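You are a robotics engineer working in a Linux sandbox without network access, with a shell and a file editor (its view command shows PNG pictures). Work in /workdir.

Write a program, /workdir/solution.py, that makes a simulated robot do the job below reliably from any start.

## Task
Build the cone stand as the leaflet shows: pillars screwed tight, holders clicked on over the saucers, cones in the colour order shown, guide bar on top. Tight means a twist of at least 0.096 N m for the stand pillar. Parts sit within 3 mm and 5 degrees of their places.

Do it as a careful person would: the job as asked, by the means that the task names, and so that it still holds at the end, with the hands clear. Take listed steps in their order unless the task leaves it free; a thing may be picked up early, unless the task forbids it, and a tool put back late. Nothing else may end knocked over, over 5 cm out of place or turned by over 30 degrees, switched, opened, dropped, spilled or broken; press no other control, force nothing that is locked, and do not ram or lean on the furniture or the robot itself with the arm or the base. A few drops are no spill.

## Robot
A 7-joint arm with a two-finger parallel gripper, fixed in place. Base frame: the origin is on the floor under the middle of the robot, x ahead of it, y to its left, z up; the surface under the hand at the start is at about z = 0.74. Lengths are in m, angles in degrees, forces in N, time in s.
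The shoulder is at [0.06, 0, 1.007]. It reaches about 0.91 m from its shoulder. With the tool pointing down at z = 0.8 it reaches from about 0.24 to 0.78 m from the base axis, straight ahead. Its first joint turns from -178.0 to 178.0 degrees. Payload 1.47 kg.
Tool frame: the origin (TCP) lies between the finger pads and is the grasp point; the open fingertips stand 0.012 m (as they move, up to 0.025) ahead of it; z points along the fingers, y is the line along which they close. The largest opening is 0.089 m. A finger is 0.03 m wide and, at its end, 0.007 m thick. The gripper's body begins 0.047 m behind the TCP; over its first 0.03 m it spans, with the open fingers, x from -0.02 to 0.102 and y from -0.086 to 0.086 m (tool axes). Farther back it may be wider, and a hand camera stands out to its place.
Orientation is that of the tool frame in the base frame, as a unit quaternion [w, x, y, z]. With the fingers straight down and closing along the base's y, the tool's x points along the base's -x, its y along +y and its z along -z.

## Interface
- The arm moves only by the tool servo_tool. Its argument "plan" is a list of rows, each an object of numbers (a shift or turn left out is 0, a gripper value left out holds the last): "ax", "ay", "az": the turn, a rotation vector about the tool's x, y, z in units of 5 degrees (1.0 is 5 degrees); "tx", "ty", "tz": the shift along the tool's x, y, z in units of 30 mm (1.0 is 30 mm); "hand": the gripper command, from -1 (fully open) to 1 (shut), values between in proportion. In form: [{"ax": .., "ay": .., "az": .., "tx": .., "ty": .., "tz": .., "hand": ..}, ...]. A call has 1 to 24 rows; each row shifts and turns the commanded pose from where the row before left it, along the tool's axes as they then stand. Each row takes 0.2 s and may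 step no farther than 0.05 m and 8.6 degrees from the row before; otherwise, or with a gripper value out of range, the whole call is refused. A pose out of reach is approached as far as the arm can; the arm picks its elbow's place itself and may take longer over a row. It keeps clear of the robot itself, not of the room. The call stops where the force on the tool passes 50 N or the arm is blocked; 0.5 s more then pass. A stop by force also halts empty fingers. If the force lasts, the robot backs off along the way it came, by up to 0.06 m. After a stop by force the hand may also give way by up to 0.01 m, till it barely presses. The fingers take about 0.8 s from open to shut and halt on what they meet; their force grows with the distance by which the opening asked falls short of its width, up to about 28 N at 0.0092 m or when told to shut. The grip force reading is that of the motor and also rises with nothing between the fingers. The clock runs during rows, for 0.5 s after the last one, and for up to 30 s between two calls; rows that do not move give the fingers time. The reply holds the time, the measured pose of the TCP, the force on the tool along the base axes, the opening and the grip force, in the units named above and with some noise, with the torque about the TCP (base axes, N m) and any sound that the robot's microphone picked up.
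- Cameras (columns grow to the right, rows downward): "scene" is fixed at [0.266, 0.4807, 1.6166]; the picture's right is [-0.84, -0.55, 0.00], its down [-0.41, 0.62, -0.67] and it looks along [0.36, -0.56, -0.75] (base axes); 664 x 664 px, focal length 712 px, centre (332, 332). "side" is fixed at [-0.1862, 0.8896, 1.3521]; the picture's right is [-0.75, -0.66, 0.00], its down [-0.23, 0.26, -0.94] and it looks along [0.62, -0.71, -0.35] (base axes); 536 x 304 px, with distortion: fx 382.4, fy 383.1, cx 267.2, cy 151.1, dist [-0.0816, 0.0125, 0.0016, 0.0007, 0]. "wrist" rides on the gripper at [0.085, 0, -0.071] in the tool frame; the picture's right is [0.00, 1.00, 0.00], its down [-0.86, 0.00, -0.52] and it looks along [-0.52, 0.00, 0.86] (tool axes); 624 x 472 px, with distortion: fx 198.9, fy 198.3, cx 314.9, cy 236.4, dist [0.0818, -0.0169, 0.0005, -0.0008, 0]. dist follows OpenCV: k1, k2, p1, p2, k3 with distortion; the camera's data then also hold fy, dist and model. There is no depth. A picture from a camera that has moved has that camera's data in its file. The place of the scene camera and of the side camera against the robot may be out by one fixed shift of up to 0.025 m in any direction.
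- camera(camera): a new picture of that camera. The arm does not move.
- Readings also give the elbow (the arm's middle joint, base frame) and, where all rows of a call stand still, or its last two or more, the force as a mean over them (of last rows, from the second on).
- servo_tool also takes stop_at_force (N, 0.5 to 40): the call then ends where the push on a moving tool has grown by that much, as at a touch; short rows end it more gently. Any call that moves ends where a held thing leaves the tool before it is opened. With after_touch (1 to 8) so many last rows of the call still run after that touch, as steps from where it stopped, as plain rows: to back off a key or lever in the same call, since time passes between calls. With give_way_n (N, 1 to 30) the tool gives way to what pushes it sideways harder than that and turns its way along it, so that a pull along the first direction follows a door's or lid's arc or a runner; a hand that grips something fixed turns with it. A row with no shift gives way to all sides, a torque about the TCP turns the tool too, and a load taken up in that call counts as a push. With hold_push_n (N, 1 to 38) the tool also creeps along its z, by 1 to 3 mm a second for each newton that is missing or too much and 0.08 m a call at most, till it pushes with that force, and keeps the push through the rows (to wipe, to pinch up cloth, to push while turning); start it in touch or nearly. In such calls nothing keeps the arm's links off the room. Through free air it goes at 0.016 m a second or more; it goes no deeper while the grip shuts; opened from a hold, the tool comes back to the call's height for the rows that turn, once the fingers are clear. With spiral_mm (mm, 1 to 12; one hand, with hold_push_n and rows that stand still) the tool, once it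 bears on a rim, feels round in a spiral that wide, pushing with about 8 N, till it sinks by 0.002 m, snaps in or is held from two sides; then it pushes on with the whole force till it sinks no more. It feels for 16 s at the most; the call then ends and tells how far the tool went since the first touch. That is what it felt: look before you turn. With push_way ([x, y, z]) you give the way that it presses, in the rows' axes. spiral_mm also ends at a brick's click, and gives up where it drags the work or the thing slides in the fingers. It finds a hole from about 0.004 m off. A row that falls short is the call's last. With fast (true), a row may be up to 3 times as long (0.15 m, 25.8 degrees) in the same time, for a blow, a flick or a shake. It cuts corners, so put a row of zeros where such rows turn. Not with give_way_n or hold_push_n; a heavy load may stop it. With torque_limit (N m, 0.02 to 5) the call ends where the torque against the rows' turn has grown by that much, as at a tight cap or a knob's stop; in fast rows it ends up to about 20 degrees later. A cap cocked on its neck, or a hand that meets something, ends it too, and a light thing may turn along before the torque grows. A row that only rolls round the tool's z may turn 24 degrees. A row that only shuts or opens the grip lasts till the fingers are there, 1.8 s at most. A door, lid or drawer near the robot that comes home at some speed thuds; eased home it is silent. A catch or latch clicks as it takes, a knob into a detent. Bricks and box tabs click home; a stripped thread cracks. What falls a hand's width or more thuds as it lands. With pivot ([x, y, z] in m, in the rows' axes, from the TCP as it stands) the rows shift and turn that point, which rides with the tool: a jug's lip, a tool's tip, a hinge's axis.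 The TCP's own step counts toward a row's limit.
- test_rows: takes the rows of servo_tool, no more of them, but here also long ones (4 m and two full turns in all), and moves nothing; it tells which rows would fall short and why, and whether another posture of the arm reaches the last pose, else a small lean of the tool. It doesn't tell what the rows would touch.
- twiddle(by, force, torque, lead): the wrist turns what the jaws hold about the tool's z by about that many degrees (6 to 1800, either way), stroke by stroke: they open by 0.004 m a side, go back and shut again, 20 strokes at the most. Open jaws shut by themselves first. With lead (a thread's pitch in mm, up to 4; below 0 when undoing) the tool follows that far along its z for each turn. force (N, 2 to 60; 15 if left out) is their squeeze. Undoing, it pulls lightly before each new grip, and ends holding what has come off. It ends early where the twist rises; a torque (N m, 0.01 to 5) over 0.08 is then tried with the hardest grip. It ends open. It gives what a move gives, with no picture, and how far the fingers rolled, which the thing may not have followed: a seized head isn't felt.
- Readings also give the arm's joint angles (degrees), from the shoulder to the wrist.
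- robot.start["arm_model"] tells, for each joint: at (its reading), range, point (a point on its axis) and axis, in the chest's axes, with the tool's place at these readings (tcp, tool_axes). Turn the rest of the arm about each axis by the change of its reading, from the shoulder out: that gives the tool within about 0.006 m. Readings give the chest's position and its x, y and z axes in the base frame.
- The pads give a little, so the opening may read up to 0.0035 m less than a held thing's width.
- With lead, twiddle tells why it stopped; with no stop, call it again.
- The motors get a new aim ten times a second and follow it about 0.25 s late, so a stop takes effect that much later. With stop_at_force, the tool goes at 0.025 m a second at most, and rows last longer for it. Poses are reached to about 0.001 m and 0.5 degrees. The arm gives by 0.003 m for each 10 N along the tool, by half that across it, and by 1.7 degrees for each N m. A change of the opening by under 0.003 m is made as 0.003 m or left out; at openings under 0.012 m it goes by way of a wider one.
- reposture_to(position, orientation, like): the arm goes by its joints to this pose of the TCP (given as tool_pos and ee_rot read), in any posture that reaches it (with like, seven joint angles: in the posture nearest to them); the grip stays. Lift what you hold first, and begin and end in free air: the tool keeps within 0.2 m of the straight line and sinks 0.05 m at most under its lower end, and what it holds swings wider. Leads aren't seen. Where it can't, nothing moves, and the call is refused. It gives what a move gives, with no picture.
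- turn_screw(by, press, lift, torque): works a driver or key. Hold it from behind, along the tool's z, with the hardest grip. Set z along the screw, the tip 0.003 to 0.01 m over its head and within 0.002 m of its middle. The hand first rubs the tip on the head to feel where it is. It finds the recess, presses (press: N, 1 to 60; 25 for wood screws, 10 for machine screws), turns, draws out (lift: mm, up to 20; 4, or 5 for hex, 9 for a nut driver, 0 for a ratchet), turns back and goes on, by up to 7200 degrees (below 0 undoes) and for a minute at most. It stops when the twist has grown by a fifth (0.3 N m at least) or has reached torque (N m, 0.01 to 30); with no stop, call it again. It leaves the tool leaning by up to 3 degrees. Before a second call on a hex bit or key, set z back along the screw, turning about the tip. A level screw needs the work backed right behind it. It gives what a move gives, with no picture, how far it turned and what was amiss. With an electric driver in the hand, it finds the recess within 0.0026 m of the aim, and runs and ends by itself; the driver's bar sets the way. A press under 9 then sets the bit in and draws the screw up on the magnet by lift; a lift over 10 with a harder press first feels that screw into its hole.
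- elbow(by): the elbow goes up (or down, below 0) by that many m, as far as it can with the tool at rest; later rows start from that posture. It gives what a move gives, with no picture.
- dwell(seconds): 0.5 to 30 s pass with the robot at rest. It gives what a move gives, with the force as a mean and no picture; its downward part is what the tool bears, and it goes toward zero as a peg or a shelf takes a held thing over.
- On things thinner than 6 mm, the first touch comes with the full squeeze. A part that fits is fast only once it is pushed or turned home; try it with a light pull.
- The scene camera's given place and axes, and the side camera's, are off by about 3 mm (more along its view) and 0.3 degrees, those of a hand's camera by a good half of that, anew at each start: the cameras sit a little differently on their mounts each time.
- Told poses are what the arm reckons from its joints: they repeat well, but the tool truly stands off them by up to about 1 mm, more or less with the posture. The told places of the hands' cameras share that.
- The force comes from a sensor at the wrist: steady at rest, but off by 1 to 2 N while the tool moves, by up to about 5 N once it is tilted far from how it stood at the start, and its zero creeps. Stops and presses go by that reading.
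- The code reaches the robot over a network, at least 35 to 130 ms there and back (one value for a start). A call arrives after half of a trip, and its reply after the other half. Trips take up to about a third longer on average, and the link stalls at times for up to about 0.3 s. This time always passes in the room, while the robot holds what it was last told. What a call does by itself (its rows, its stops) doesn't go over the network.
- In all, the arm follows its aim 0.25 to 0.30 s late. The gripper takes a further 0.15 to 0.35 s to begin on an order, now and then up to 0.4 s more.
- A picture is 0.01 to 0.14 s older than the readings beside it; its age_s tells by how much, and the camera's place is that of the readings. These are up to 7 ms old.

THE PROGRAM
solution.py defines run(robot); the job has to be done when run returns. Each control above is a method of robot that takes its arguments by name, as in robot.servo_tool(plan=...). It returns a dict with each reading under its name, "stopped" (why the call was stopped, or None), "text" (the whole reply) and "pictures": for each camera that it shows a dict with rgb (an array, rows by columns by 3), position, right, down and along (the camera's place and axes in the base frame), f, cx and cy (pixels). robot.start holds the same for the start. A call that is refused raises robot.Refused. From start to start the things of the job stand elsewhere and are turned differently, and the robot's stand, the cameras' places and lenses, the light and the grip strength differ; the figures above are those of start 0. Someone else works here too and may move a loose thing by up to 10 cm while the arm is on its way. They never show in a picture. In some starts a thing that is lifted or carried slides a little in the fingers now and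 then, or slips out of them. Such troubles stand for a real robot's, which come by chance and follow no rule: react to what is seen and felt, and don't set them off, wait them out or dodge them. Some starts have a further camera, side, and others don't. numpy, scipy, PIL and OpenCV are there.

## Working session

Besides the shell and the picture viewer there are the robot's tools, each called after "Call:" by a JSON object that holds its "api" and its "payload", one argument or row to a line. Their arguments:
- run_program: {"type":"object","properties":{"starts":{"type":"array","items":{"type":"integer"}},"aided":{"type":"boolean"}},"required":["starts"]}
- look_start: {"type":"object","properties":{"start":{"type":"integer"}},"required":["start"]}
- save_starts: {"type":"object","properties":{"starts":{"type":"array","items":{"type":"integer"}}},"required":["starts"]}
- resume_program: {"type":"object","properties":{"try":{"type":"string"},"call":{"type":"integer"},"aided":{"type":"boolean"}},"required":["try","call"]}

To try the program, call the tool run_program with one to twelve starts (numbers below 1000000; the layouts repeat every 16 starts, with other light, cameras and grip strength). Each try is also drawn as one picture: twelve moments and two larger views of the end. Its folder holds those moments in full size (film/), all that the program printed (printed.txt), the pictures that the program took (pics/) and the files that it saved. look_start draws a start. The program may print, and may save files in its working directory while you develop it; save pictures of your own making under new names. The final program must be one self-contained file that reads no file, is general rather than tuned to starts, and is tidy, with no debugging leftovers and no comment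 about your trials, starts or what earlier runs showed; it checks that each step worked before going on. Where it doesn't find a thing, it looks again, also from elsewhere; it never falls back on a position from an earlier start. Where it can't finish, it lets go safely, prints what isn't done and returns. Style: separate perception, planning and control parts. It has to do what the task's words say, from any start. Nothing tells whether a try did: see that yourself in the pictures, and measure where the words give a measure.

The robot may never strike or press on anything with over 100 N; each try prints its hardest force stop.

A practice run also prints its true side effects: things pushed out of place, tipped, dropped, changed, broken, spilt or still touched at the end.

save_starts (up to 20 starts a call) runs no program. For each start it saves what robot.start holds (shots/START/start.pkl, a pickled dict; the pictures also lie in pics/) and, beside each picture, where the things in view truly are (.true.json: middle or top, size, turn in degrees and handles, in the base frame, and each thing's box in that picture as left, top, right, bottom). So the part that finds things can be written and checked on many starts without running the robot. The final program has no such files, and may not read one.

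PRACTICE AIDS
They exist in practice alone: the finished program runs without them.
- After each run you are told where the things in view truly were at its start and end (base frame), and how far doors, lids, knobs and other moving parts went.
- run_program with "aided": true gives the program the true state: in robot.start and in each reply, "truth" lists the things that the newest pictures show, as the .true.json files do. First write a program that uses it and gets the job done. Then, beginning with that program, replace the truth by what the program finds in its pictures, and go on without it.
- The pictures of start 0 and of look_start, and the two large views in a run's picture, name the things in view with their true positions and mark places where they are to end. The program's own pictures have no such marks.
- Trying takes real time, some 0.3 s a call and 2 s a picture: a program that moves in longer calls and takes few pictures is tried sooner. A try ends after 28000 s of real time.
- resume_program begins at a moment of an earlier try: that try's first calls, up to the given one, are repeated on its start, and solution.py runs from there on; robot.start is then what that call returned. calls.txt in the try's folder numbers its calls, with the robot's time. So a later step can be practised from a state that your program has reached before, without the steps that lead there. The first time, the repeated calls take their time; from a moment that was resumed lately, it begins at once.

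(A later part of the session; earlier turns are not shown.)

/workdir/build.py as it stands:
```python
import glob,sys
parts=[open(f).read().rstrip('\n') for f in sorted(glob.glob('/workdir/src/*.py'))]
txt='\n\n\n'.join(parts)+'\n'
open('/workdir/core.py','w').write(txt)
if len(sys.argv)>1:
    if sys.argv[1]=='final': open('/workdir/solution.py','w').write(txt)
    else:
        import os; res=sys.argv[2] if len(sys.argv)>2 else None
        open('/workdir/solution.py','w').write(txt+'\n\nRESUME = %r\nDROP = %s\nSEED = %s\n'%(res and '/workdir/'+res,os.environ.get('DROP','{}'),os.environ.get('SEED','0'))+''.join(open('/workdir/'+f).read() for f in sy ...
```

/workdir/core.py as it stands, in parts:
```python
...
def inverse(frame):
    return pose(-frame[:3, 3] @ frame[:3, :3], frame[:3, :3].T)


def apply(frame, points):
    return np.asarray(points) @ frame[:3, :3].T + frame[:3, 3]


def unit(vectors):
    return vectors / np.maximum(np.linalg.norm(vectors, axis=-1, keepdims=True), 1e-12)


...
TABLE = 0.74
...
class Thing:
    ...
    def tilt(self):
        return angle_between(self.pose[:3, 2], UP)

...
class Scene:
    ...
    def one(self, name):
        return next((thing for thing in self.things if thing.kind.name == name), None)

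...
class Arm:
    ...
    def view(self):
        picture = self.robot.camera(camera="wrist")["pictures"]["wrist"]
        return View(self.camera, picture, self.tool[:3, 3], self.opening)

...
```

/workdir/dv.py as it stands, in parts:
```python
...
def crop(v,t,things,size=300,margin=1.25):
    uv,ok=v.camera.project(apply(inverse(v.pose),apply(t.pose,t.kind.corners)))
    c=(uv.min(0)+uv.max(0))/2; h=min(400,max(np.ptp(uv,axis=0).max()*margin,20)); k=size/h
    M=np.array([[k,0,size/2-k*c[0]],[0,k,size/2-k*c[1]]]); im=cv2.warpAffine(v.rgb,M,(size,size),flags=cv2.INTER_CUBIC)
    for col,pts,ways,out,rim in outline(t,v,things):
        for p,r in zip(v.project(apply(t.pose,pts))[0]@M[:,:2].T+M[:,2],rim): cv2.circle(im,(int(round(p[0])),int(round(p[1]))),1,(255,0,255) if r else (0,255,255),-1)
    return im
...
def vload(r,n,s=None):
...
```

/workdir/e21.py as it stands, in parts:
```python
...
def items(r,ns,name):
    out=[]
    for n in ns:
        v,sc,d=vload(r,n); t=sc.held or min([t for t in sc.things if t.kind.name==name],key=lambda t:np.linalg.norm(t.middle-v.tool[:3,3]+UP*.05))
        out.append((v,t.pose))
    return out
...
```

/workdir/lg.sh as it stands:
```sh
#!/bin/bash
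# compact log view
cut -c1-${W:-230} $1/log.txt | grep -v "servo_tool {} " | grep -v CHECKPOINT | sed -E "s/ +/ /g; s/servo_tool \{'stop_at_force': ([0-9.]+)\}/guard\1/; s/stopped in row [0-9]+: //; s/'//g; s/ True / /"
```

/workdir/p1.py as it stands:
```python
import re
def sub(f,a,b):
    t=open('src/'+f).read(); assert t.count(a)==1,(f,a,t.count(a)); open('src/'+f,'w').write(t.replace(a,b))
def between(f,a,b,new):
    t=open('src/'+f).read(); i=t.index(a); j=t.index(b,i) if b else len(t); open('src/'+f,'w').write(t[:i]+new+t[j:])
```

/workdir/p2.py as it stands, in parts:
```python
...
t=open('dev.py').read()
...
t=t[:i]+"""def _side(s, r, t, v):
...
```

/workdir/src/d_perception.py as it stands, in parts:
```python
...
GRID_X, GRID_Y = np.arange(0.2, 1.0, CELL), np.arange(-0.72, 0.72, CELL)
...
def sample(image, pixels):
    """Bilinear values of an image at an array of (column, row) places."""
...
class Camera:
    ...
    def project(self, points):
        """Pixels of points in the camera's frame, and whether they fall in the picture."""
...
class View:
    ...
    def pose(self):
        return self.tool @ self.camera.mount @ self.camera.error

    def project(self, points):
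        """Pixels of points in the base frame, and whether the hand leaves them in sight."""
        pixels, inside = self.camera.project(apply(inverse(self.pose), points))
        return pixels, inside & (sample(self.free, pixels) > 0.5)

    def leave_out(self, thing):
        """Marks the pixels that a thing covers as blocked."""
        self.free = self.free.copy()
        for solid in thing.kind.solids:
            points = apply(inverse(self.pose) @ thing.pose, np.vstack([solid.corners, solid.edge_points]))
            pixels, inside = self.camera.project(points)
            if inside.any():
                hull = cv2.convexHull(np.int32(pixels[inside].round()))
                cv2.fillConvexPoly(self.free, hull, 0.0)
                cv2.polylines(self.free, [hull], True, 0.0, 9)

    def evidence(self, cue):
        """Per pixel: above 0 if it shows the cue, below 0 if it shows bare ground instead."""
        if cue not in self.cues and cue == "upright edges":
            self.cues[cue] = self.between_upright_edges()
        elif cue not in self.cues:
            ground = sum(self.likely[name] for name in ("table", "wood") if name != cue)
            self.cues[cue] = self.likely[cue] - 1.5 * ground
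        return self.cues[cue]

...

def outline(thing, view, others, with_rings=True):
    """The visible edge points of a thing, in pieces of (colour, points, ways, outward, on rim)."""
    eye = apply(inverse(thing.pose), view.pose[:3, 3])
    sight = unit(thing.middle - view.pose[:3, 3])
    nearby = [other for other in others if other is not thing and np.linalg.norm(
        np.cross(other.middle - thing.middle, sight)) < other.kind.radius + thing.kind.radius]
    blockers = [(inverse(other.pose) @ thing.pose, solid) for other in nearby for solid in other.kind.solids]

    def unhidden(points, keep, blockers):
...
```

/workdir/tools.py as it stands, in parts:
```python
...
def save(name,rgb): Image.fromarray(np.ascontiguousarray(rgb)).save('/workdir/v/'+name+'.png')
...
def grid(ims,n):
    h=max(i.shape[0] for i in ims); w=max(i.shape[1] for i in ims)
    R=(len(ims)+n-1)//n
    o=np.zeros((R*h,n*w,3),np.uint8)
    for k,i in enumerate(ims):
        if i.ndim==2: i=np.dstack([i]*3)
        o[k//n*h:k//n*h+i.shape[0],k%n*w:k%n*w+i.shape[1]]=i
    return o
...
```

```bash
cd /workdir; W=200 ./lg.sh runs/026_start5 | awk '$1>=488 && $1<=532' | head -50; echo; W=200 ./lg.sh runs/026_start5 | awk '$1>=20 && $1<=112' | grep -v "guard\|twiddle" | head -70
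```

```text
 490 976.7 guard4.0 [0.4855, -0.0294, 0.8428] F [-0.5, -0.1, 0.1] w 0.0454 J2 11 J3 -10 J7 -1 TOUCH
 490 976.7 lowered, left 3.7 mm, xy off [-0.4 -0.3]
 493 979.8 v104 track base m0.54 err [ 0.2 0.2 -0.8] tilt 0/0 yaw 0.3
 493 979.8 v104 seated yellow cone m0.37 err [-0.7 0.2 -0.1] tilt 0/0
 493 979.8 PICK bar [ 0.618 -0.455 0.761] mount cost 0.5 lean 7 w 0.020
 496 986.2 v105 refine bar m0.32 err [ 0.7 -0. 0.4] tilt 1/0 yaw 0.0
 498 988.1 v106 refine bar m0.28 err [ 0.7 -0.2 0.3] tilt 1/0 yaw 0.0
 499 991.9 guard4.0 [0.6164, -0.454, 0.7795] F [-0.2, 0.0, -0.1] w 0.04 J2 60 J3 -12 J7 -48 
 499 991.9 lowered, left 0.3 mm, xy off [0.4 0.9]
 502 994.8 v107 held s0.41 bar m0.44 err [0.8 0. 0.5] tilt 1/0 yaw -0.1 <- [ 0.8 -0.1 0.5] tilt 1/0 yaw -0.1
 503 996.6 TROUBLE a move was stopped: the held thing left the tool; the commanded pose is now the measured one
 517 1020.6 STOCK v113 missing [] lea0.54 pil0.54 con0.42 bas0.54 sau0.30 sau0.34 sau0.35 hol0.27 hol0.34 hol0.19 red0.56 tea0.33 yel0.37 pil0.24 pil0.42 bar0.49
 517 1020.6 TROUBLE no part for the next step is found within reach
 530 1046.4 STOCK v119 missing [] lea0.54 pil0.54 con0.42 bas0.54 sau0.30 sau0.34 sau0.35 hol0.27 hol0.34 hol0.19 red0.56 tea0.33 yel0.37 pil0.24 pil0.42 bar0.48
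 530 1046.4 TROUBLE no part for the next step is found within reach

 21 65.6 reposture_to {} [0.4782, -0.0423, 1.0594] F [0.1, 0.1, -0.1] w 0.0889 J2 -12 J3 0 J7 0 
 24 71.8 v10 refine pillar m0.41 err [0.1 0.2 0. ] tilt 0/0
 26 73.0 v11 refine pillar m0.40 err [0. 0. 0.] tilt 0/0
 29 78.4 lowered, left 0.2 mm, xy off [ 0.1 -0. ]
 32 81.5 v12 held s0.31 pillar m0.40 err [ 0.1 -0.7 -0.6] tilt 0/0 <- [ 0.1 -0.7 -0.7] tilt 0/0
 34 86.5 v13 held s0.34 pillar m0.47 err [ 0.1 -0. -0.4] tilt 0/0 <- [ 0.1 -0. -0.4] tilt 0/0
 34 86.5 v13 track base m0.46 err [-0.6 -0.2 -0.1] tilt 0/0 yaw -0.4
 35 89.3 lowered, left -0.4 mm, xy off [0.2 0.3]
 36 89.3 v14 held s0.32 pillar m0.44 err [-0.4 0.3 0.5] tilt 0/0 <- [-0.4 0.2 0.5] tilt 0/0
 36 89.3 v14 track base m0.43 err [-0.9 -0.2 -0.1] tilt 0/0 yaw -0.4
 39 93.6 lowered, left 12.1 mm, xy off [ 0.4 -0.4]
 43 97.4 lowered, left 15.9 mm, xy off [0.9 0.1]
 46 100.8 lowered, left 15.7 mm, xy off [-0.3 -0.1]
 51 106.1 lowered, left 15.6 mm, xy off [ 0.3 -1. ]
 56 111.1 lowered, left 19.4 mm, xy off [0.3 0.7]
 59 114.5 lowered, left 19.3 mm, xy off [ 0.4 -0.7]
 63 118.7 lowered, left 19.3 mm, xy off [-0.1 0. ]
 66 122.1 lowered, left 19.4 mm, xy off [ 0.8 -0.3]
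 69 125.5 lowered, left 19.5 mm, xy off [0.5 0.6]
 74 130.6 lowered, left 19.4 mm, xy off [0.5 0.1]
 77 133.9 lowered, left 19.4 mm, xy off [ 0.4 -0.2]
 80 137.3 lowered, left 19.4 mm, xy off [ 0.6 -0.3]
 83 140.6 lowered, left 19.0 mm, xy off [ 0.9 -0.3]
 87 144.9 lowered, left 19.2 mm, xy off [0.1 0.3]
 92 149.9 lowered, left 19.2 mm, xy off [-0.6 0.6]
 95 153.3 lowered, left 19.2 mm, xy off [-0.3 -0.2]
 100 158.9 lowered, left 10.3 mm, xy off [ 0.7 -0.1]
 100 158.9 TROUBLE the pillar did not go on
 103 161.7 v15 held s0.31 pillar m0.40 err [-0.4 0. 5.2] tilt 5/5 <- [ 4.2 -0.3 7. ] tilt 0/5
 103 161.7 v15 track base m0.47 err [-0.7 -0.3 -0.1] tilt 0/0 yaw 0.2
 104 164.4 lowered, left 0.2 mm, xy off [-0.1 -0.1]
 105 164.4 v16 held s0.33 pillar m0.42 err [ 0.7 -0.2 0.6] tilt 1/0 <- [-0.9 -0. 4. ] tilt 0/0
 105 164.4 v16 track base m0.49 err [-0.3 -0.3 -0.2] tilt 0/0 yaw 0.2
 110 170.6 lowered, left 13.2 mm, xy off [1. 0.4]
```

View /workdir/runs/026_start5/film.png

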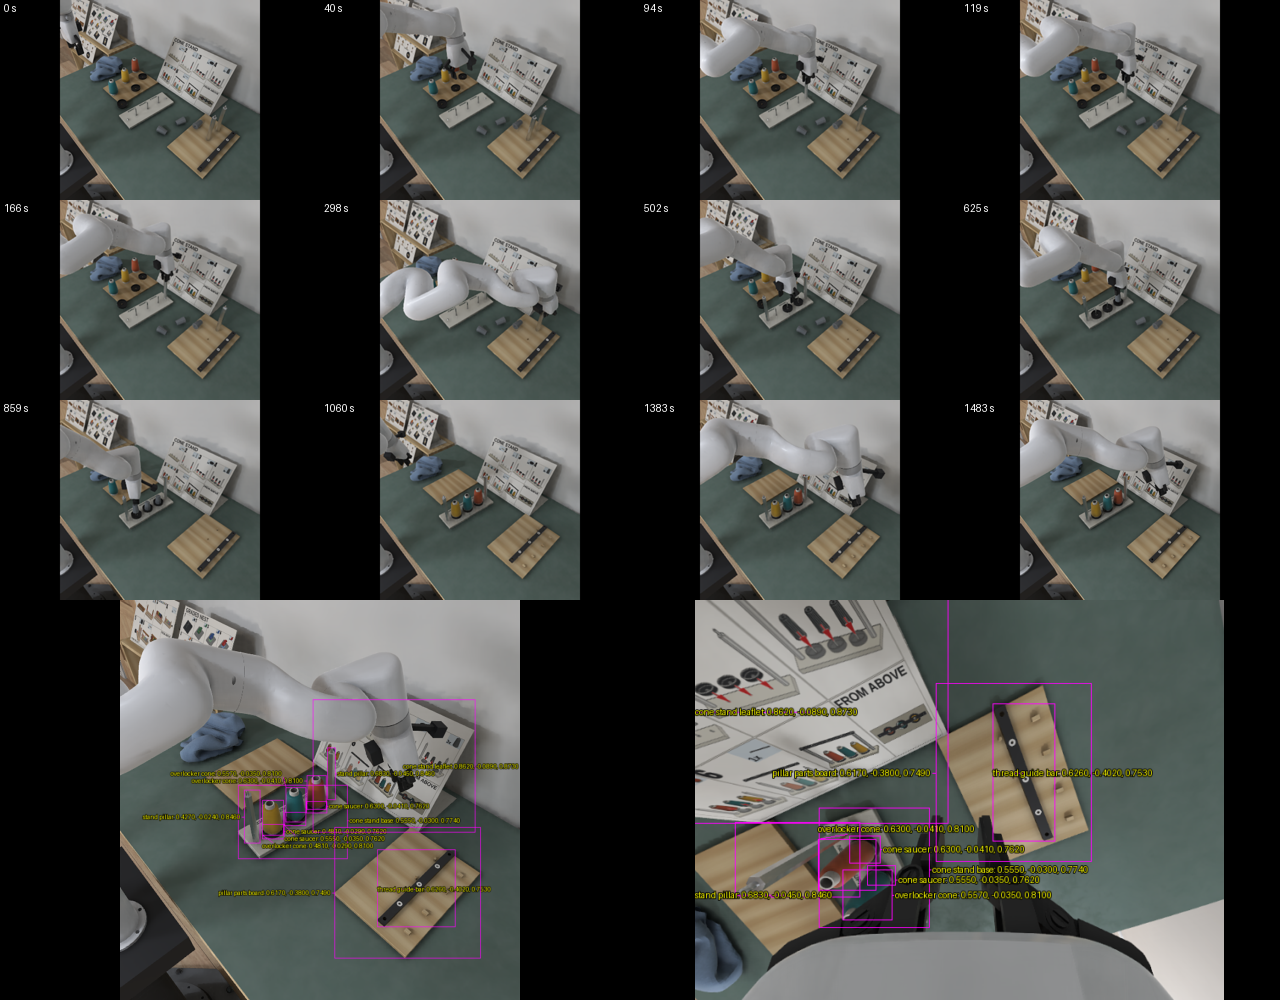

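```bash
cd /workdir; for r in runs/026_start10 runs/026_start8 runs/026_start9; do echo == $r; W=170 ./lg.sh $r | grep -A7 -B3 TROUBLE | grep -v guard | cut -c1-170; done | head -120
```

```text
== runs/026_start10
 97 381.9 v26 track base m0.53 err [ 0.1 -0.4 -0.2] tilt 0/0 yaw -0.0
 98 384.0 lowered, left 9.1 mm, xy off [-0.1 0.5]
 99 384.9 TROUBLE the saucer has slipped
 113 408.1 STOCK v32 missing [saucer] lea0.29 pil0.49 con0.49 bas0.53 pil0.33 pil0.35 bar0.47 sau0.53 sau0.43 hol0.38 hol0.37 hol0.35 red0.50 tea0.43 yel0.44
 132 449.6 STOCK v41 missing [saucer] lea0.29 pil0.49 con0.49 bas0.53 pil0.33 pil0.35 bar0.50 sau0.55 sau0.46 hol0.37 hol0.35 hol0.35 red0.54 tea0.44 yel0.43
 132 449.6 PICK saucer [0.697 0.26 0.755] mount cost 1.8 lean 7 w 0.058
 135 464.0 v42 refine saucer m0.39 err [-0. 0.3 0.1] tilt 0/0
 137 465.4 v43 refine saucer m0.37 err [-0.2 0.1 0.1] tilt 0/0
 137 465.4 ends False 1.02
--
 162 506.5 lowered, left -0.8 mm, xy off [ 0.3 -0.1]
 165 509.9 v50 held s0.26 saucer m0.36 err [ 1.2 -0.3 0.8] tilt 2/0 <- [ 0.3 -0.5 -0. ] tilt 0/0
 166 513.1 TROUBLE a move was stopped: the held thing left the tool; the commanded pose is now the measured one
 180 537.8 STOCK v56 missing [saucer] lea0.29 pil0.49 con0.49 bas0.33 pil0.33 pil0.35 sau0.32 bar0.52 sau0.25 hol0.40 hol0.36 hol0.33 red0.52 tea0.44 yel0.45
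 180 537.8 saucer m0.25 err [-0.7 0.5 -0. ] tilt 0/180 [0.548 0.221 0.746]
 198 577.2 STOCK v65 missing [] lea0.29 pil0.49 con0.49 bas0.33 pil0.33 pil0.35 sau0.32 bar0.53 sau0.26 sau0.30 hol0.41 hol0.36 hol0.33 red0.55 tea0.46 yel0.43
 198 577.2 PICK saucer [0.549 0.221 0.746] mount cost 1.3 lean 0 w 0.058
 201 590.9 v66 refine saucer m0.25 err [0.1 0.7 0. ] tilt 0/180
 203 592.8 v67 refine saucer m0.25 err [0.2 0.9 0. ] tilt 0/180
 203 592.8 ends 0.07
--
 433 1009.7 lowered, left 6.1 mm, xy off [0.2 0.1]
 435 1013.0 PICK holder [ 0.339 -0.195 0.754] rest cost 3.6 lean 44 w 0.031
 438 1016.7 v133 refine False holder m0.22 err [ 17.5 -18. -0.6] tilt 96/96
 438 1016.7 TROUBLE the holder is not where it was
 451 1038.9 STOCK v139 missing [] lea0.29 pil0.49 con0.49 bas0.56 pil0.33 pil0.35 sau0.32 sau0.33 sau0.28 hol0.20 hol0.29 bar0.47 hol0.27 red0.51 tea0.43 yel0.43
 451 1038.9 PICK holder [ 0.32 -0.177 0.754] rest cost 3.7 lean 44 w 0.031
 454 1048.4 v140 refine holder m0.23 err [-0.4 0.4 -0.6] tilt 96/96
 456 1050.2 v141 refine holder m0.21 err [-0.5 0.4 -0.5] tilt 96/96
 460 1056.4 lowered, left -1.0 mm, xy off [-0.3 -0.6]
 463 1059.8 v142 held s0.14 holder m0.11 err [ 0.1 0.1 -0.5] tilt 96/96 <- [ 0.1 0.1 -0.5] tilt 96/96
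--
 531 1166.3 v158 refine yellow cone m0.28 err [-0.5 -0.1 0.3] tilt 0/0
 532 1170.0 lowered, left 0.1 mm, xy off [-0.1 -0.2]
 534 1173.5 TROUBLE a move was stopped: the held thing left the tool; the commanded pose is now the measured one
 536 1179.6 lowered, left 112.2 mm, xy off [0.7 1.4]
 551 1207.9 STOCK v164 missing [] lea0.29 pil0.49 con0.49 bas0.60 pil0.33 pil0.35 sau0.32 sau0.33 sau0.28 hol0.20 hol0.29 hol0.35 tea0.34 bar0.54 red0.59 yel0.39
 551 1207.9 PICK yellow cone [0.598 0.394 0.799] mount cost 0.5 lean 7 w 0.045
 555 1222.3 v165 refine yellow cone m0.30 err [-0.6 -0.7 0.1] tilt 0/0
 557 1224.2 v166 refine yellow cone m0.29 err [-0.7 -0.9 0.1] tilt 0/0
== runs/026_start8
 219 585.9 PICK holder [ 0.342 -0.254 0.754] rest cost 3.6 lean 44 w 0.031
 221 591.0 reposture_to {} [0.4041, -0.2412, 1.0597] F [-0.4, 0.2, 0.1] w 0.0675 J2 -12 J3 -1 J7 0 
 225 598.6 v57 refine False holder m0.12 err [15.4 -1.3 -0.6] tilt 96/96
 225 598.6 TROUBLE the holder is not where it was
 239 622.8 STOCK v63 missing [] lea0.44 pil0.43 con0.49 bas0.46 sau0.45 sau0.39 sau0.36 hol0.36 pil0.35 pil0.31 bar0.43 hol0.39 hol0.29 red0.56 tea0.36 yel0.44
 239 622.8 teal cone m0.36 err [1. 0.2 0.8] tilt 96/96 [0.429 0.403 0.764]
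 239 622.8 PICK holder [ 0.327 -0.253 0.754] rest cost 3.7 lean 44 w 0.031
 243 636.3 v64 refine holder m0.22 err [-0.1 -0.6 -0.6] tilt 96/96
 245 638.0 v65 refine holder m0.23 err [-0.2 -0.7 -0.6] tilt 96/96
 249 643.9 lowered, left -0.5 mm, xy off [0.5 0.3]
== runs/026_start9
 250 644.0 PICK holder [ 0.336 -0.317 0.765] mount cost 0.2 lean 0 w 0.029
 252 651.8 reposture_to {} [0.404, -0.2409, 1.0597] F [0.9, -0.5, 0.2] w 0.0497 J2 -12 J3 -1 J7 0 
 255 655.0 v62 refine False holder m0.31 err [ -6.5 -11. 0. ] tilt 0/0
 255 655.0 TROUBLE the holder is not where it was
 268 676.8 STOCK v68 missing [] lea0.29 pil0.46 con0.41 bas0.64 sau0.37 sau0.31 sau0.35 hol0.32 pil0.38 pil0.37 bar0.40 hol0.34 hol0.30 red0.53 tea0.34 yel0.46
 268 676.8 teal cone m0.34 err [0.3 0.3 0.7] tilt 96/96 [0.389 0.288 0.764]
 268 676.8 PICK holder [ 0.342 -0.306 0.765] mount cost 0.2 lean 0 w 0.029
 271 688.1 v69 refine holder m0.23 err [ 0.9 0.2 -0. ] tilt 0/0
 273 690.0 v70 refine holder m0.22 err [ 1. -0.1 -0. ] tilt 0/0
 274 693.8 lowered, left 0.2 mm, xy off [-0.4 -0.1]
```

```bash
cd /workdir; cat e34.py; grep -h -B1 "left the tool" runs/02[0-6]*/log.txt | grep -o "servo_tool.*" | cut -c1-170; for d in runs/02[0-6]*; do n=$(grep -c "TROUBLE.*\(left the tool\|slipped\)" $d/log.txt 2>/dev/null); echo -n "$(basename $d):$n "; done
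```

```text
from dv import *
def scene(s):
    th,b,c=pickle.load(open(f'v/s{s}.pkl','rb')); sc=Scene(); sc.things=[Thing(KINDS[k],P,slack=sl) for k,P,sl in th]; sc.bare_table,sc.cloth_height=b,c; return sc
def builder(sc):
    B=Builder.__new__(Builder); B.scene=sc; B.planner=Planner(sc); B.colours=list(CONE_COLOURS); return B
def simulate(B,tool,log,most=40):
    sc,pl=B.scene,B.planner; hs=[]
    for _ in range(most):
        if not B.open_steps(): return True
        seats=B.open_steps()[0]; first={n:s for n,s in seats[::-1]}
        ms=[pl.plan(p,s) for n,s in first.items() for p in sc.loose(n)]
        if not any(ms): log.append('NO PLAN '+seats[0][0]); return False
        m=min(filter(None,ms),key=lambda m:m.cost); p=m.part
        if pl.route(tool,lifted(m.pick,m.pick[2,3]+.11),m.opening) is None: log.append('NO ROUTE to'); return False
        p.pose=m.pick@m.grip.in_tool; sc.grasp(p,m.pick); goal=pl.goal_of(m)
        if goal is None: log.append('NO GOAL'); return False
        t=goal@inverse(sc.in_tool); nm=family(p.kind); e=0 if m.goals else ENTRY_HEIGHTS[nm]-m.seat[2,3]
        legs=pl.route(lifted(m.pick,m.pick[2,3]+.04),lifted(t,t[2,3]+e+.035),m.grip.width)
        if legs is None: log.append('NO ROUTE'); return False
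        low=max(apply(x@sc.in_tool,p.kind.corners)[:,2].min() for l in legs for x in l)-TABLE
        log.append('%s%s%.1f^%d'%(nm[:3],'*' if m.goals else '',m.cost,low*100))
        sc.release(t); p.pose=goal; tool=lifted(t,t[2,3]+.07)
        if not m.goals:
            p.seat=inverse(sc.one('base').pose)@goal
            if nm=='holder' and pl.press_pose(goal,p) is None: log.append('NO PRESS'); return False
        elif nm=='saucer' and 45<p.tilt<135: p.pose=on_table(p.kind,p.middle*(1,1,0)+UP*TABLE,0,0)
if __name__=='__main__':
  for s in map(int,sys.argv[1:]):
    log=[]; t0=time.time(); ok=simulate(builder(scene(s)),survey_pose(*SURVEY[0]),log); print(s,ok,'%.0fs'%(time.time()-t0),' '.join(log),flush=True)
servo_tool {} [0.5708, 0.096, 0.899] F [-0.1, -0.2, 0.1] w 0.0106 J2 13 J3 6 J7 -9 stopped in row 15: the held thing left the tool; the commanded pose is now the measured
servo_tool {} [0.5087, -0.2624, 0.9501] F [-0.5, -0.2, -0.1] w 0.0 J2 -0 J3 -5 J7 44 stopped in row 12: the held thing left the tool; the commanded pose is now the measur
servo_tool {} [0.3884, -0.2298, 1.0205] F [-0.1, 0.3, -0.4] w 0.0 J2 -37 J3 -26 J7 18 heard: thud | stopped in row 17: the held thing left the tool; the commanded pose is
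servo_tool {} [0.388, -0.2298, 1.028] F [-0.2, 0.3, -0.7] w 0.0 J2 -37 J3 -25 J7 18 heard: thud | stopped in row 1: the held thing left the tool; the commanded pose is no
servo_tool {} [0.423, -0.1696, 1.0208] F [-0.6, 0.1, -0.9] w 0.0267 J2 -33 J3 0 J7 0 heard: thud | stopped in row 6: the held thing left the tool; the commanded pose is n
servo_tool {} [0.3534, -0.2873, 0.8149] F [0.1, -0.2, -0.7] w 0.0 J2 8 J3 6 J7 142 stopped in row 16: the held thing left the tool; the commanded pose is now the measured
servo_tool {} [0.711, 0.2002, 0.9969] F [0.8, -0.2, 0.5] w 0.0044 J2 40 J3 11 J7 3 heard: thud | stopped in row 7: the held thing left the tool; the commanded pose is now
servo_tool {} [0.4593, -0.021, 1.021] F [0.4, -0.6, 0.5] w 0.0 J2 -34 J3 -1 J7 1 heard: thud | stopped in row 6: the held thing left the tool; the commanded pose is now t
servo_tool {'stop_at_force': 4.0} [0.4981, 0.0958, 0.8529] F [0.1, 0.0, 0.1] w 0.0172 J2 8 J3 -2 J7 46 stopped in row 7: the held thing left the tool; the commanded pose 
servo_tool {} [0.5724, 0.1021, 0.8676] F [0.0, -0.1, -0.3] w 0.0333 J2 18 J3 5 J7 -7 stopped in row 10: the held thing left the tool; the commanded pose is now the measur
servo_tool {} [0.5957, 0.3902, 0.8324] F [-0.2, -0.5, 0.5] w 0.0449 J2 42 J3 18 J7 9 
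servo_tool {} [0.5956, 0.3906, 0.8719] F [-0.7, -0.5, 0.8] w 0.0248 J2 39 J3 18 J7 8 stopped in row 4: the held thing left the tool; the commanded pose is now the measure
servo_tool {} [0.6283, -0.3509, 0.856] F [-0.3, -0.3, -0.6] w 0.0 J2 42 J3 -16 J7 -40 stopped in row 5: the held thing left the tool; the commanded pose is now the measur
020_start1:0 020_start2:0 020_start7:0 021_start0:0 021_start2:0 021_start3:0 021_start7:0 022_start0:0 022_start4:0 023_start4: 024_start10:1 024_start11:0 024_start5:1 024_start6:0 024_start8:4 024_start9:1 025_start12:0 025_start13:0 025_start14:0 025_start15:0 025_start18:1 025_start22:0 026_start10:3 026_start2:0 026_start5:1 026_start6:0 026_start8:0 026_start9:0 
```

```bash
cd /workdir; W=150 ./lg.sh runs/026_start10 | awk '$1>=86 && $1<=330' | grep -v "guard\|track base\|refine\|held" | cut -c1-150 | head -70
```

```text
 86 361.3 PICK saucer [0.599 0.285 0.755] mount cost 1.8 lean 7 w 0.058
 91 370.7 ends False 1.19
 92 374.4 lowered, left 1.1 mm, xy off [-0.4 -0.1]
 98 384.0 lowered, left 9.1 mm, xy off [-0.1 0.5]
 99 384.9 TROUBLE the saucer has slipped
 113 408.1 STOCK v32 missing [saucer] lea0.29 pil0.49 con0.49 bas0.53 pil0.33 pil0.35 bar0.47 sau0.53 sau0.43 hol0.38 hol0.37 hol0.35 red0.50 tea0.
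 132 449.6 STOCK v41 missing [saucer] lea0.29 pil0.49 con0.49 bas0.53 pil0.33 pil0.35 bar0.50 sau0.55 sau0.46 hol0.37 hol0.35 hol0.35 red0.54 tea0.
 132 449.6 PICK saucer [0.697 0.26 0.755] mount cost 1.8 lean 7 w 0.058
 137 465.4 ends False 1.02
 141 471.8 lowered, left -0.3 mm, xy off [-0.1 0.8]
 147 481.4 lowered, left 0.6 mm, xy off [1.3 0.1]
 151 488.4 lowered, left 3.7 mm, xy off [ 0.1 -0. ]
 154 491.5 v47 seated saucer m0.32 err [-0.2 -0.4 0.6] tilt 0/0
 154 491.5 PICK saucer [0.491 0.309 0.755] mount cost 1.2 lean 0 w 0.058
 156 496.6 reposture_to {} [0.4693, 0.0918, 1.0598] F [-0.1, -0.7, 0.3] w 0.0696 J2 -12 J3 0 J7 -0 
 161 502.8 ends False 1.49
 162 506.5 lowered, left -0.8 mm, xy off [ 0.3 -0.1]
 180 537.8 STOCK v56 missing [saucer] lea0.29 pil0.49 con0.49 bas0.33 pil0.33 pil0.35 sau0.32 bar0.52 sau0.25 hol0.40 hol0.36 hol0.33 red0.52 tea0.
 180 537.8 saucer m0.25 err [-0.7 0.5 -0. ] tilt 0/180 [0.548 0.221 0.746]
 198 577.2 STOCK v65 missing [] lea0.29 pil0.49 con0.49 bas0.33 pil0.33 pil0.35 sau0.32 bar0.53 sau0.26 sau0.30 hol0.41 hol0.36 hol0.33 red0.55 tea0.
 198 577.2 PICK saucer [0.549 0.221 0.746] mount cost 1.3 lean 0 w 0.058
 203 592.8 ends 0.07
 203 592.8 PICK saucer [0.528 0.163 0.756] mount cost 2.3 lean 22 w 0.058
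 208 598.7 ends 0.08
 208 598.7 PICK saucer [0.549 0.221 0.746] rest cost 5.9 lean 38 w 0.058
 213 604.1 ends False 0.07
 217 610.2 lowered, left -0.4 mm, xy off [-0.3 0.3]
 224 625.0 lowered, left 0.4 mm, xy off [ 0.6 -0.4]
 227 627.5 lowered, left 9.7 mm, xy off [-0.5 0.1]
 242 656.8 STOCK v80 missing [] lea0.29 pil0.49 con0.49 bas0.33 pil0.33 pil0.35 sau0.32 bar0.54 sau0.42 sau0.32 hol0.39 hol0.37 hol0.36 red0.58 tea0.
 242 656.8 PICK saucer [0.322 0.332 0.746] mount cost 1.1 lean 0 w 0.058
 244 670.4 reposture_to {} [0.404, -0.241, 1.0598] F [-0.5, -0.6, 0.4] w 0.0759 J2 -12 J3 -1 J7 -0 
 250 680.0 ends False 1.25
 254 686.2 lowered, left -0.4 mm, xy off [ 0.3 -0. ]
 260 696.3 lowered, left -0.4 mm, xy off [-0.4 -0.1]
 262 701.7 lowered, left 3.4 mm, xy off [-0.3 0.2]
 265 704.8 v86 seated saucer m0.33 err [ 0.2 -0.1 0.2] tilt 0/0
 265 704.8 PICK saucer [0.528 0.163 0.756] mount cost 2.8 lean 7 w 0.058
 270 713.8 ends 0.07
 270 713.8 PICK saucer [0.528 0.162 0.756] rest cost 6.8 lean 18 w 0.058
 272 719.4 reposture_to {} [0.4535, 0.1461, 1.0601] F [-0.3, -0.2, 0.4] w 0.0775 J2 -12 J3 1 J7 -0 
 277 726.5 ends False 0.09
 280 731.9 lowered, left -0.8 mm, xy off [-1. 0.5]
 288 749.6 lowered, left -0.2 mm, xy off [0.4 0.2]
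 290 751.5 lowered, left 8.5 mm, xy off [ 0.6 -0.1]
 305 777.0 STOCK v99 missing [] lea0.29 pil0.49 con0.49 bas0.45 pil0.33 pil0.35 sau0.32 sau0.33 bar0.51 sau0.36 hol0.39 hol0.36 hol0.36 red0.52 tea0.
 305 777.0 PICK saucer [ 0.317 -0.329 0.746] mount cost 1.8 lean 7 w 0.058
 310 790.6 ends False 1.39
 312 795.1 lowered, left 0.1 mm, xy off [ 0.4 -0.6]
 319 807.9 lowered, left 0.1 mm, xy off [0.1 0.5]
 321 813.5 lowered, left 4.4 mm, xy off [-0.3 -0.5]
 324 816.5 v105 seated saucer m0.28 err [ 0.3 -0.1 1.2] tilt 0/0
 324 816.5 PICK holder [ 0.529 -0.061 0.755] rest cost 3.9 lean 34 w 0.031
 326 822.4 reposture_to {} [0.4731, 0.0748, 1.06] F [-0.2, -0.2, 0.7] w 0.0693 J2 -12 J3 1 J7 0 
```

```bash
cd /workdir; cat > e37.py <<'E'
from dv import *
ims=[]
for n in (26,28,31,39,40,41,45,48):
    v,sc,d=vload(26,n,10)
    print(n,[(t['centre'],t['tilt']) for t in d['truth'] if 'saucer' in t['name']])
    ims.append(crop(v,sc.one('base'),[t for t in sc.things if t.kind.name in('base',)],320,1.05))
save('a',grid(ims,4))
E
python e37.py
```

```text
26 [([0.491, 0.309, 0.755], 0), ([0.497, 0.096, 0.848], 0), ([0.697, 0.26, 0.755], 0)]
28 [([0.491, 0.309, 0.755], 0), ([0.532, 0.145, 0.762], 180), ([0.697, 0.26, 0.755], 0)]
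31 [([0.491, 0.309, 0.755], 0), ([0.532, 0.145, 0.762], 180), ([0.697, 0.26, 0.755], 0)]
39 [([0.491, 0.309, 0.755], 0), ([0.532, 0.145, 0.762], 180), ([0.697, 0.26, 0.755], 0)]
40 [([0.491, 0.309, 0.755], 0), ([0.532, 0.145, 0.762], 180), ([0.697, 0.26, 0.755], 0)]
41 [([0.491, 0.309, 0.755], 0), ([0.532, 0.145, 0.762], 180), ([0.697, 0.26, 0.755], 0)]
45 [([0.491, 0.309, 0.755], 0), ([0.532, 0.145, 0.762], 180), ([0.495, 0.096, 0.848], 0)]
48 [([0.491, 0.309, 0.755], 0), ([0.532, 0.145, 0.762], 180), ([0.497, 0.097, 0.762], 0)]
```

View /workdir/v/a.png

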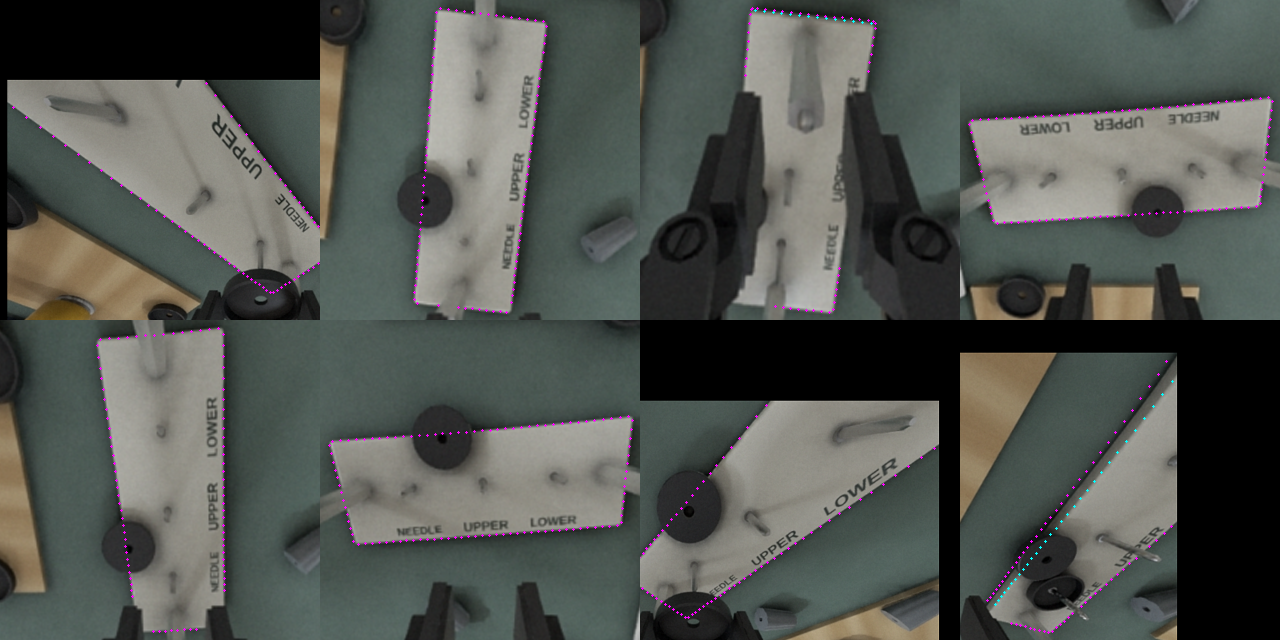

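```bash
cd /workdir; python - <<'E'
from dv import *
v,sc,d=vload(26,62,10)
for t in d['truth']:
    if any(k in t['name'] for k in('saucer','bar','holder')): print({k:v for k,v in t.items()})
E
cat e3.py | head -20; cat tools.py
```

```text
{'name': 'cone saucer', 'centre': [0.549, 0.22, 0.746], 'size': [0.058, 0.058, 0.012], 'yaw': 86.0, 'tilt': 180, 'foot_top_z': [0.74, 0.752]}
{'name': 'cone saucer', 'centre': [0.528, 0.163, 0.757], 'size': [0.058, 0.058, 0.012], 'yaw': -97.0, 'tilt': 157, 'foot_top_z': [0.738, 0.775]}
{'name': 'cone saucer', 'centre': [0.497, 0.097, 0.762], 'size': [0.058, 0.058, 0.012], 'yaw': 31.0, 'tilt': 0, 'foot_top_z': [0.756, 0.768]}
{'name': 'thread guide bar', 'centre': [0.62, -0.312, 0.761], 'size': [0.28, 0.02, 0.008], 'yaw': 0.0, 'tilt': 0, 'foot_top_z': [0.757, 0.765]}
{'name': 'cone holder', 'centre': [0.529, -0.06, 0.755], 'size': [0.035, 0.035, 0.05], 'yaw': -47.0, 'tilt': 96, 'foot_top_z': [0.735, 0.775]}
{'name': 'cone holder', 'centre': [0.585, -0.209, 0.764], 'size': [0.035, 0.035, 0.05], 'yaw': -106.0, 'tilt': 96, 'foot_top_z': [0.741, 0.787]}
{'name': 'cone holder', 'centre': [0.672, -0.14, 0.764], 'size': [0.035, 0.035, 0.05], 'yaw': -56.0, 'tilt': 96, 'foot_top_z': [0.741, 0.787]}
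from dv import *
NM={'leaflet':'leaflet','pillar board':'pillar parts','cone board':'cone parts','base':'stand base','pillar':'stand pillar','bar':'bar','saucer':'saucer','holder':'holder'}
def err(t,T):
    c=[x for x in T if NM.get(t.kind.name,'overlocker') in x['name']]
    if not c: return np.zeros(3)*np.nan,None
    b=min(c,key=lambda x:np.linalg.norm(x['centre']-t.middle)); return (t.middle-b['centre'])*1000,b
if __name__=='__main__':
  for s in map(int,sys.argv[1:]):
    vs=dviews(s,range(6)); T=dtruth(s); sl=Slices(vs); known=[]; t0=time.time()
    for k in KINDS.values():
        t1=time.time(); f=find(k,k.count,sl,known); known+=f
        print(s,k.name,len(f),'%.1fs'%(time.time()-t1),' | '.join('%s sc%.2f m%.2f tilt%.0f/%s'%(err(t,T)[0].round(1),t.score,t.match,t.tilt,(err(t,T)[1] or {}).get('tilt')) for t in f))
    save('a',grid([draw(v,known) for v in vs],3))
import numpy as np, cv2, pickle, json, glob, sys
from PIL import Image
def load(s): return pickle.load(open(f'/workdir/shots/{s}/start.pkl','rb'))
def truth(s,cam='scene'): return json.load(open(f'/workdir/shots/{s}/pics/000_{cam}.true.json'))['things']
def save(name,rgb): Image.fromarray(np.ascontiguousarray(rgb)).save('/workdir/v/'+name+'.png')
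def zoom(rgb,x0,y0,x1,y1,k): return cv2.resize(rgb[y0:y1,x0:x1],None,fx=k,fy=k,interpolation=cv2.INTER_CUBIC)
def grid(ims,n):
    h=max(i.shape[0] for i in ims); w=max(i.shape[1] for i in ims)
    R=(len(ims)+n-1)//n
    o=np.zeros((R*h,n*w,3),np.uint8)
    for k,i in enumerate(ims):
        if i.ndim==2: i=np.dstack([i]*3)
        o[k//n*h:k//n*h+i.shape[0],k%n*w:k%n*w+i.shape[1]]=i
    return o
from scipy.spatial.transform import Rotation as Rot
def qmat(q): return Rot.from_quat([q[1],q[2],q[3],q[0]]).as_matrix()
class Cam:
    def __init__(s,p):
        s.rgb=p['rgb']; s.o=np.array(p['position'],float); s.R=np.array([p['right'],p['down'],p['along']],float)
        s.K=np.array([[p['f'],0,p['cx']],[0,p.get('fy',p['f']),p['cy']],[0,0,1]]); s.d=np.array(p.get('dist',[0]*5),float)
    def proj(s,P):
        q=(np.reshape(P,(-1,3))-s.o)@s.R.T
        return cv2.projectPoints(q,np.zeros(3),np.zeros(3),s.K,s.d)[0].reshape(-1,2)
    def ray(s,uv):
        n=cv2.undistortPoints(np.reshape(uv,(-1,1,2)).astype(float),s.K,s.d).reshape(-1,2)
        return np.c_[n,np.ones(len(n))]@s.R
    def hit(s,uv,z):
        r=s.ray(uv); return s.o+r*((z-s.o[2])/r[:,2])[:,None]
    def plane(s,o,ex,ey,x0,x1,y0,y1,res,ticks=0.01):
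        X,Y=np.meshgrid(np.arange(x0,x1,res),np.arange(y0,y1,res))
        P=np.array(o)+X[...,None]*np.array(ex)+Y[...,None]*np.array(ey)
        uv=s.proj(P).reshape(*X.shape,2).astype(np.float32)
        im=cv2.remap(s.rgb,uv[...,0],uv[...,1],cv2.INTER_CUBIC)
        if ticks:
            for x in np.arange(np.ceil(x0/ticks),x1/ticks):
                for y in np.arange(np.ceil(y0/ticks),y1/ticks):
                    big=(x%5==0 and y%5==0)
                    cv2.circle(im,(int(round((x*ticks-x0)/res)),int(round((y*ticks-y0)/res))),3 if x==0 and y==0 else 2 if big else 1,(255,0,0) if big else (0,255,255),-1)
        return im
def pk(run,n,cam=None):
    o=pickle.load(open(glob.glob(f'/workdir/runs/{run:03d}_*/p{n:02d}.pkl')[0],'rb'))
    c=Cam(list(o['pictures'].values())[0]); c.tp=np.array(o['tool_pos']); c.tR=qmat(o['ee_rot']); c.truth=o.get('truth'); return c
def ds(s,n,run=None):
    f=sorted(glob.glob(f'/workdir/runs/{"01[6-7]" if run is None else "%03d"%run}_start{s}/p{n:02d}.pkl'))[0]
    return pickle.load(open(f,'rb'))
```

```bash
cd /workdir; rm -rf src_ctx4; cp -r src src_ctx4; grep -h -A12 "PICK bar" runs/026_start6/log.txt | cut -c1-200; grep -h "guard\|stop_at_force" runs/026_start6/log.txt | tail -3 | cut -c1-160; cat > p2.py <<'E'
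from p1 import *
D='d_perception.py'
between(D,'    def leave_out(self, thing):','    def evidence(self, cue):','''    def covered_by(self, things):
        """1 on the pixels that the things cover, and just round them."""
        mask = np.zeros_like(self.free)
        for thing in things:
            for solid in thing.kind.solids:
                points = np.vstack([solid.corners, solid.edge_points])
                pixels, inside = self.camera.project(apply(inverse(self.pose) @ thing.pose, points))
                if inside.any():
                    hull = cv2.convexHull(np.int32(pixels[inside].round()))
                    cv2.fillConvexPoly(mask, hull, 1.0)
                    cv2.polylines(mask, [hull], True, 1.0, 9 if thing.seat is None else 3)
        return mask

    def leave_out(self, thing):
        self.free = self.free * (1 - self.covered_by([thing]))

''')
sub(D,'def outline(thing, view','''def search_freely(kind, views, known, limit):
    """The likeliest poses of a part that fell, and so may rest at any height and tilt."""
    rivals = [thing for thing in known if thing.kind.colour == kind.colour or thing.kind.name == "leaflet"]
    images = [view.evidence(kind.colour).clip(-0.5) * (1 - view.covered_by(rivals)) for view in views]

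    def evidence(points):
        looks = [view.project(points) for view in views]
        total = sum(sample(image, pixels) * seen for image, (pixels, seen) in zip(images, looks))
        count = sum(np.float32(seen) for _, seen in looks)
        return np.where(points[..., 2] > TABLE - 0.002, total / np.maximum(count, 2), -0.5)

    heights = TABLE + np.array([0.008, 0.02, 0.035, 0.055, 0.08, 0.12])
    cells = np.stack(np.meshgrid(GRID_X[::2], GRID_Y[::2], heights, indexing="ij"), axis=-1)
    volume = evidence(cells).clip(0)
    blobs = ndimage.gaussian_filter(volume, (1, 1, 0)) - ndimage.gaussian_filter(volume, (5, 5, 0))
    peaks = np.argwhere((blobs == ndimage.maximum_filter(blobs, (7, 7, 11))) & (blobs > 0.15))
    rim = kind.solids[0].edge_points - kind.middle
    rim = (rim - 0.002 * unit(rim))[::len(rim) // 50 + 1]
    sizes, random, found = np.ptp(rim, axis=0), np.random.default_rng(0), []
    for peak in sorted(map(tuple, peaks), key=lambda cell: -blobs[cell])[:limit]:
        turns = Rotation.random(1500, random).as_matrix()
        places = np.tile(cells[peak], (len(turns), 1))
        for spread in np.geomspace(1.0, 0.1, 9):
            scores = evidence(places[:, None] + rim @ turns.transpose(0, 2, 1)).mean(axis=1)
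            best = np.repeat(np.argsort(-scores)[:20], 15)
            noise = spread * random.normal(size=(2, len(best), 3)) * (np.arange(len(best)) % 15 > 0)[:, None]
            places = places[best] + np.einsum("nij,nj->ni", turns[best], noise[0] * (0.004 + sizes / 8))
            levers = np.maximum(np.roll(sizes, 1), np.roll(sizes, 2))
            turns = turns[best] @ Rotation.from_rotvec(noise[1] * 0.015 / levers).as_matrix()
        found.append(pose(places[0], turns[0]) @ pose(-kind.middle))
    return found


def outline(thing, view''')
E
python p2.py; python build.py
```

```text
 400  886.9 PICK bar [ 0.624 -0.298  0.761] mount cost 0.1 lean 1 w 0.020
 401  888.3      servo_tool {} [0.5673, -0.004, 0.9143] F [-0.7, 0.6, -0.3] w 0.0399 J2 10 J3 -18 J7 1 
 403  891.6   v102 refine True bar m0.28 err [-0.1  0.1  0.1] tilt 1/0 yaw -0.5
 405  893.4   v103 refine True bar m0.23 err [-0.1  0.3  0.1] tilt 1/0 yaw -0.5
 409  899.5      servo_tool {'stop_at_force': 4.0} [0.6238, -0.2988, 0.7781] F [-0.8, 0.1, -0.4] w 0.0399 J2 48 J3 -18 J7 -38 
 409  899.5    lowered, left -1.0 mm, xy off [-0.1 -0.9]
 410  900.9      servo_tool {} [0.6238, -0.2987, 0.778] F [-0.8, 0.3, -0.4] w 0.0201 J2 48 J3 -18 J7 -38 
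 412  902.3   v104 held s0.35 bar m0.36 err [0.1 0.  0.6] tilt 0/0 yaw 0.5 <-  [ 0.  -0.2  0.7] tilt 0/0 yaw 0.4
 414  906.3   v105 held s0.37 bar m0.38 err [-0.   0.6  0.2] tilt 0/1 yaw 0.2 <-  [-0.1  0.6  0.2] tilt 1/1 yaw 0.2
 414  906.3   v105 track True base m0.62 err [ 0.3  0.2 -0.7] tilt 0/0 yaw -0.2
 415  909.1      servo_tool {'stop_at_force': 4.0} [0.5663, -0.0041, 0.9645] F [-0.4, 0.3, -0.6] w 0.0201 J2 8 J3 -18 J7 16 
 415  909.1    lowered, left 0.2 mm, xy off [ 0.1 -0.2]
 416  909.1   v106 held s0.37 bar m0.38 err [-0.3  0.3  0.5] tilt 0/0 yaw -0.3 <-  [-0.3  0.3  0.5] tilt 0/0 yaw -0.3
 409  899.5      servo_tool {'stop_at_force': 4.0} [0.6238, -0.2988, 0.7781] F [-0.8, 0.1, -0.4] w 0.0399 J2 48 J3 -18 J7 -38 
 415  909.1      servo_tool {'stop_at_force': 4.0} [0.5663, -0.0041, 0.9645] F [-0.4, 0.3, -0.6] w 0.0201 J2 8 J3 -18 J7 16 
 417  912.1      servo_tool {'stop_at_force': 4.0} [0.5668, -0.0039, 0.9421] F [-0.8, 0.3, 0.2] w 0.0201 J2 9 J3 -18 J7 16 stopped in row 9: TOUCH
```

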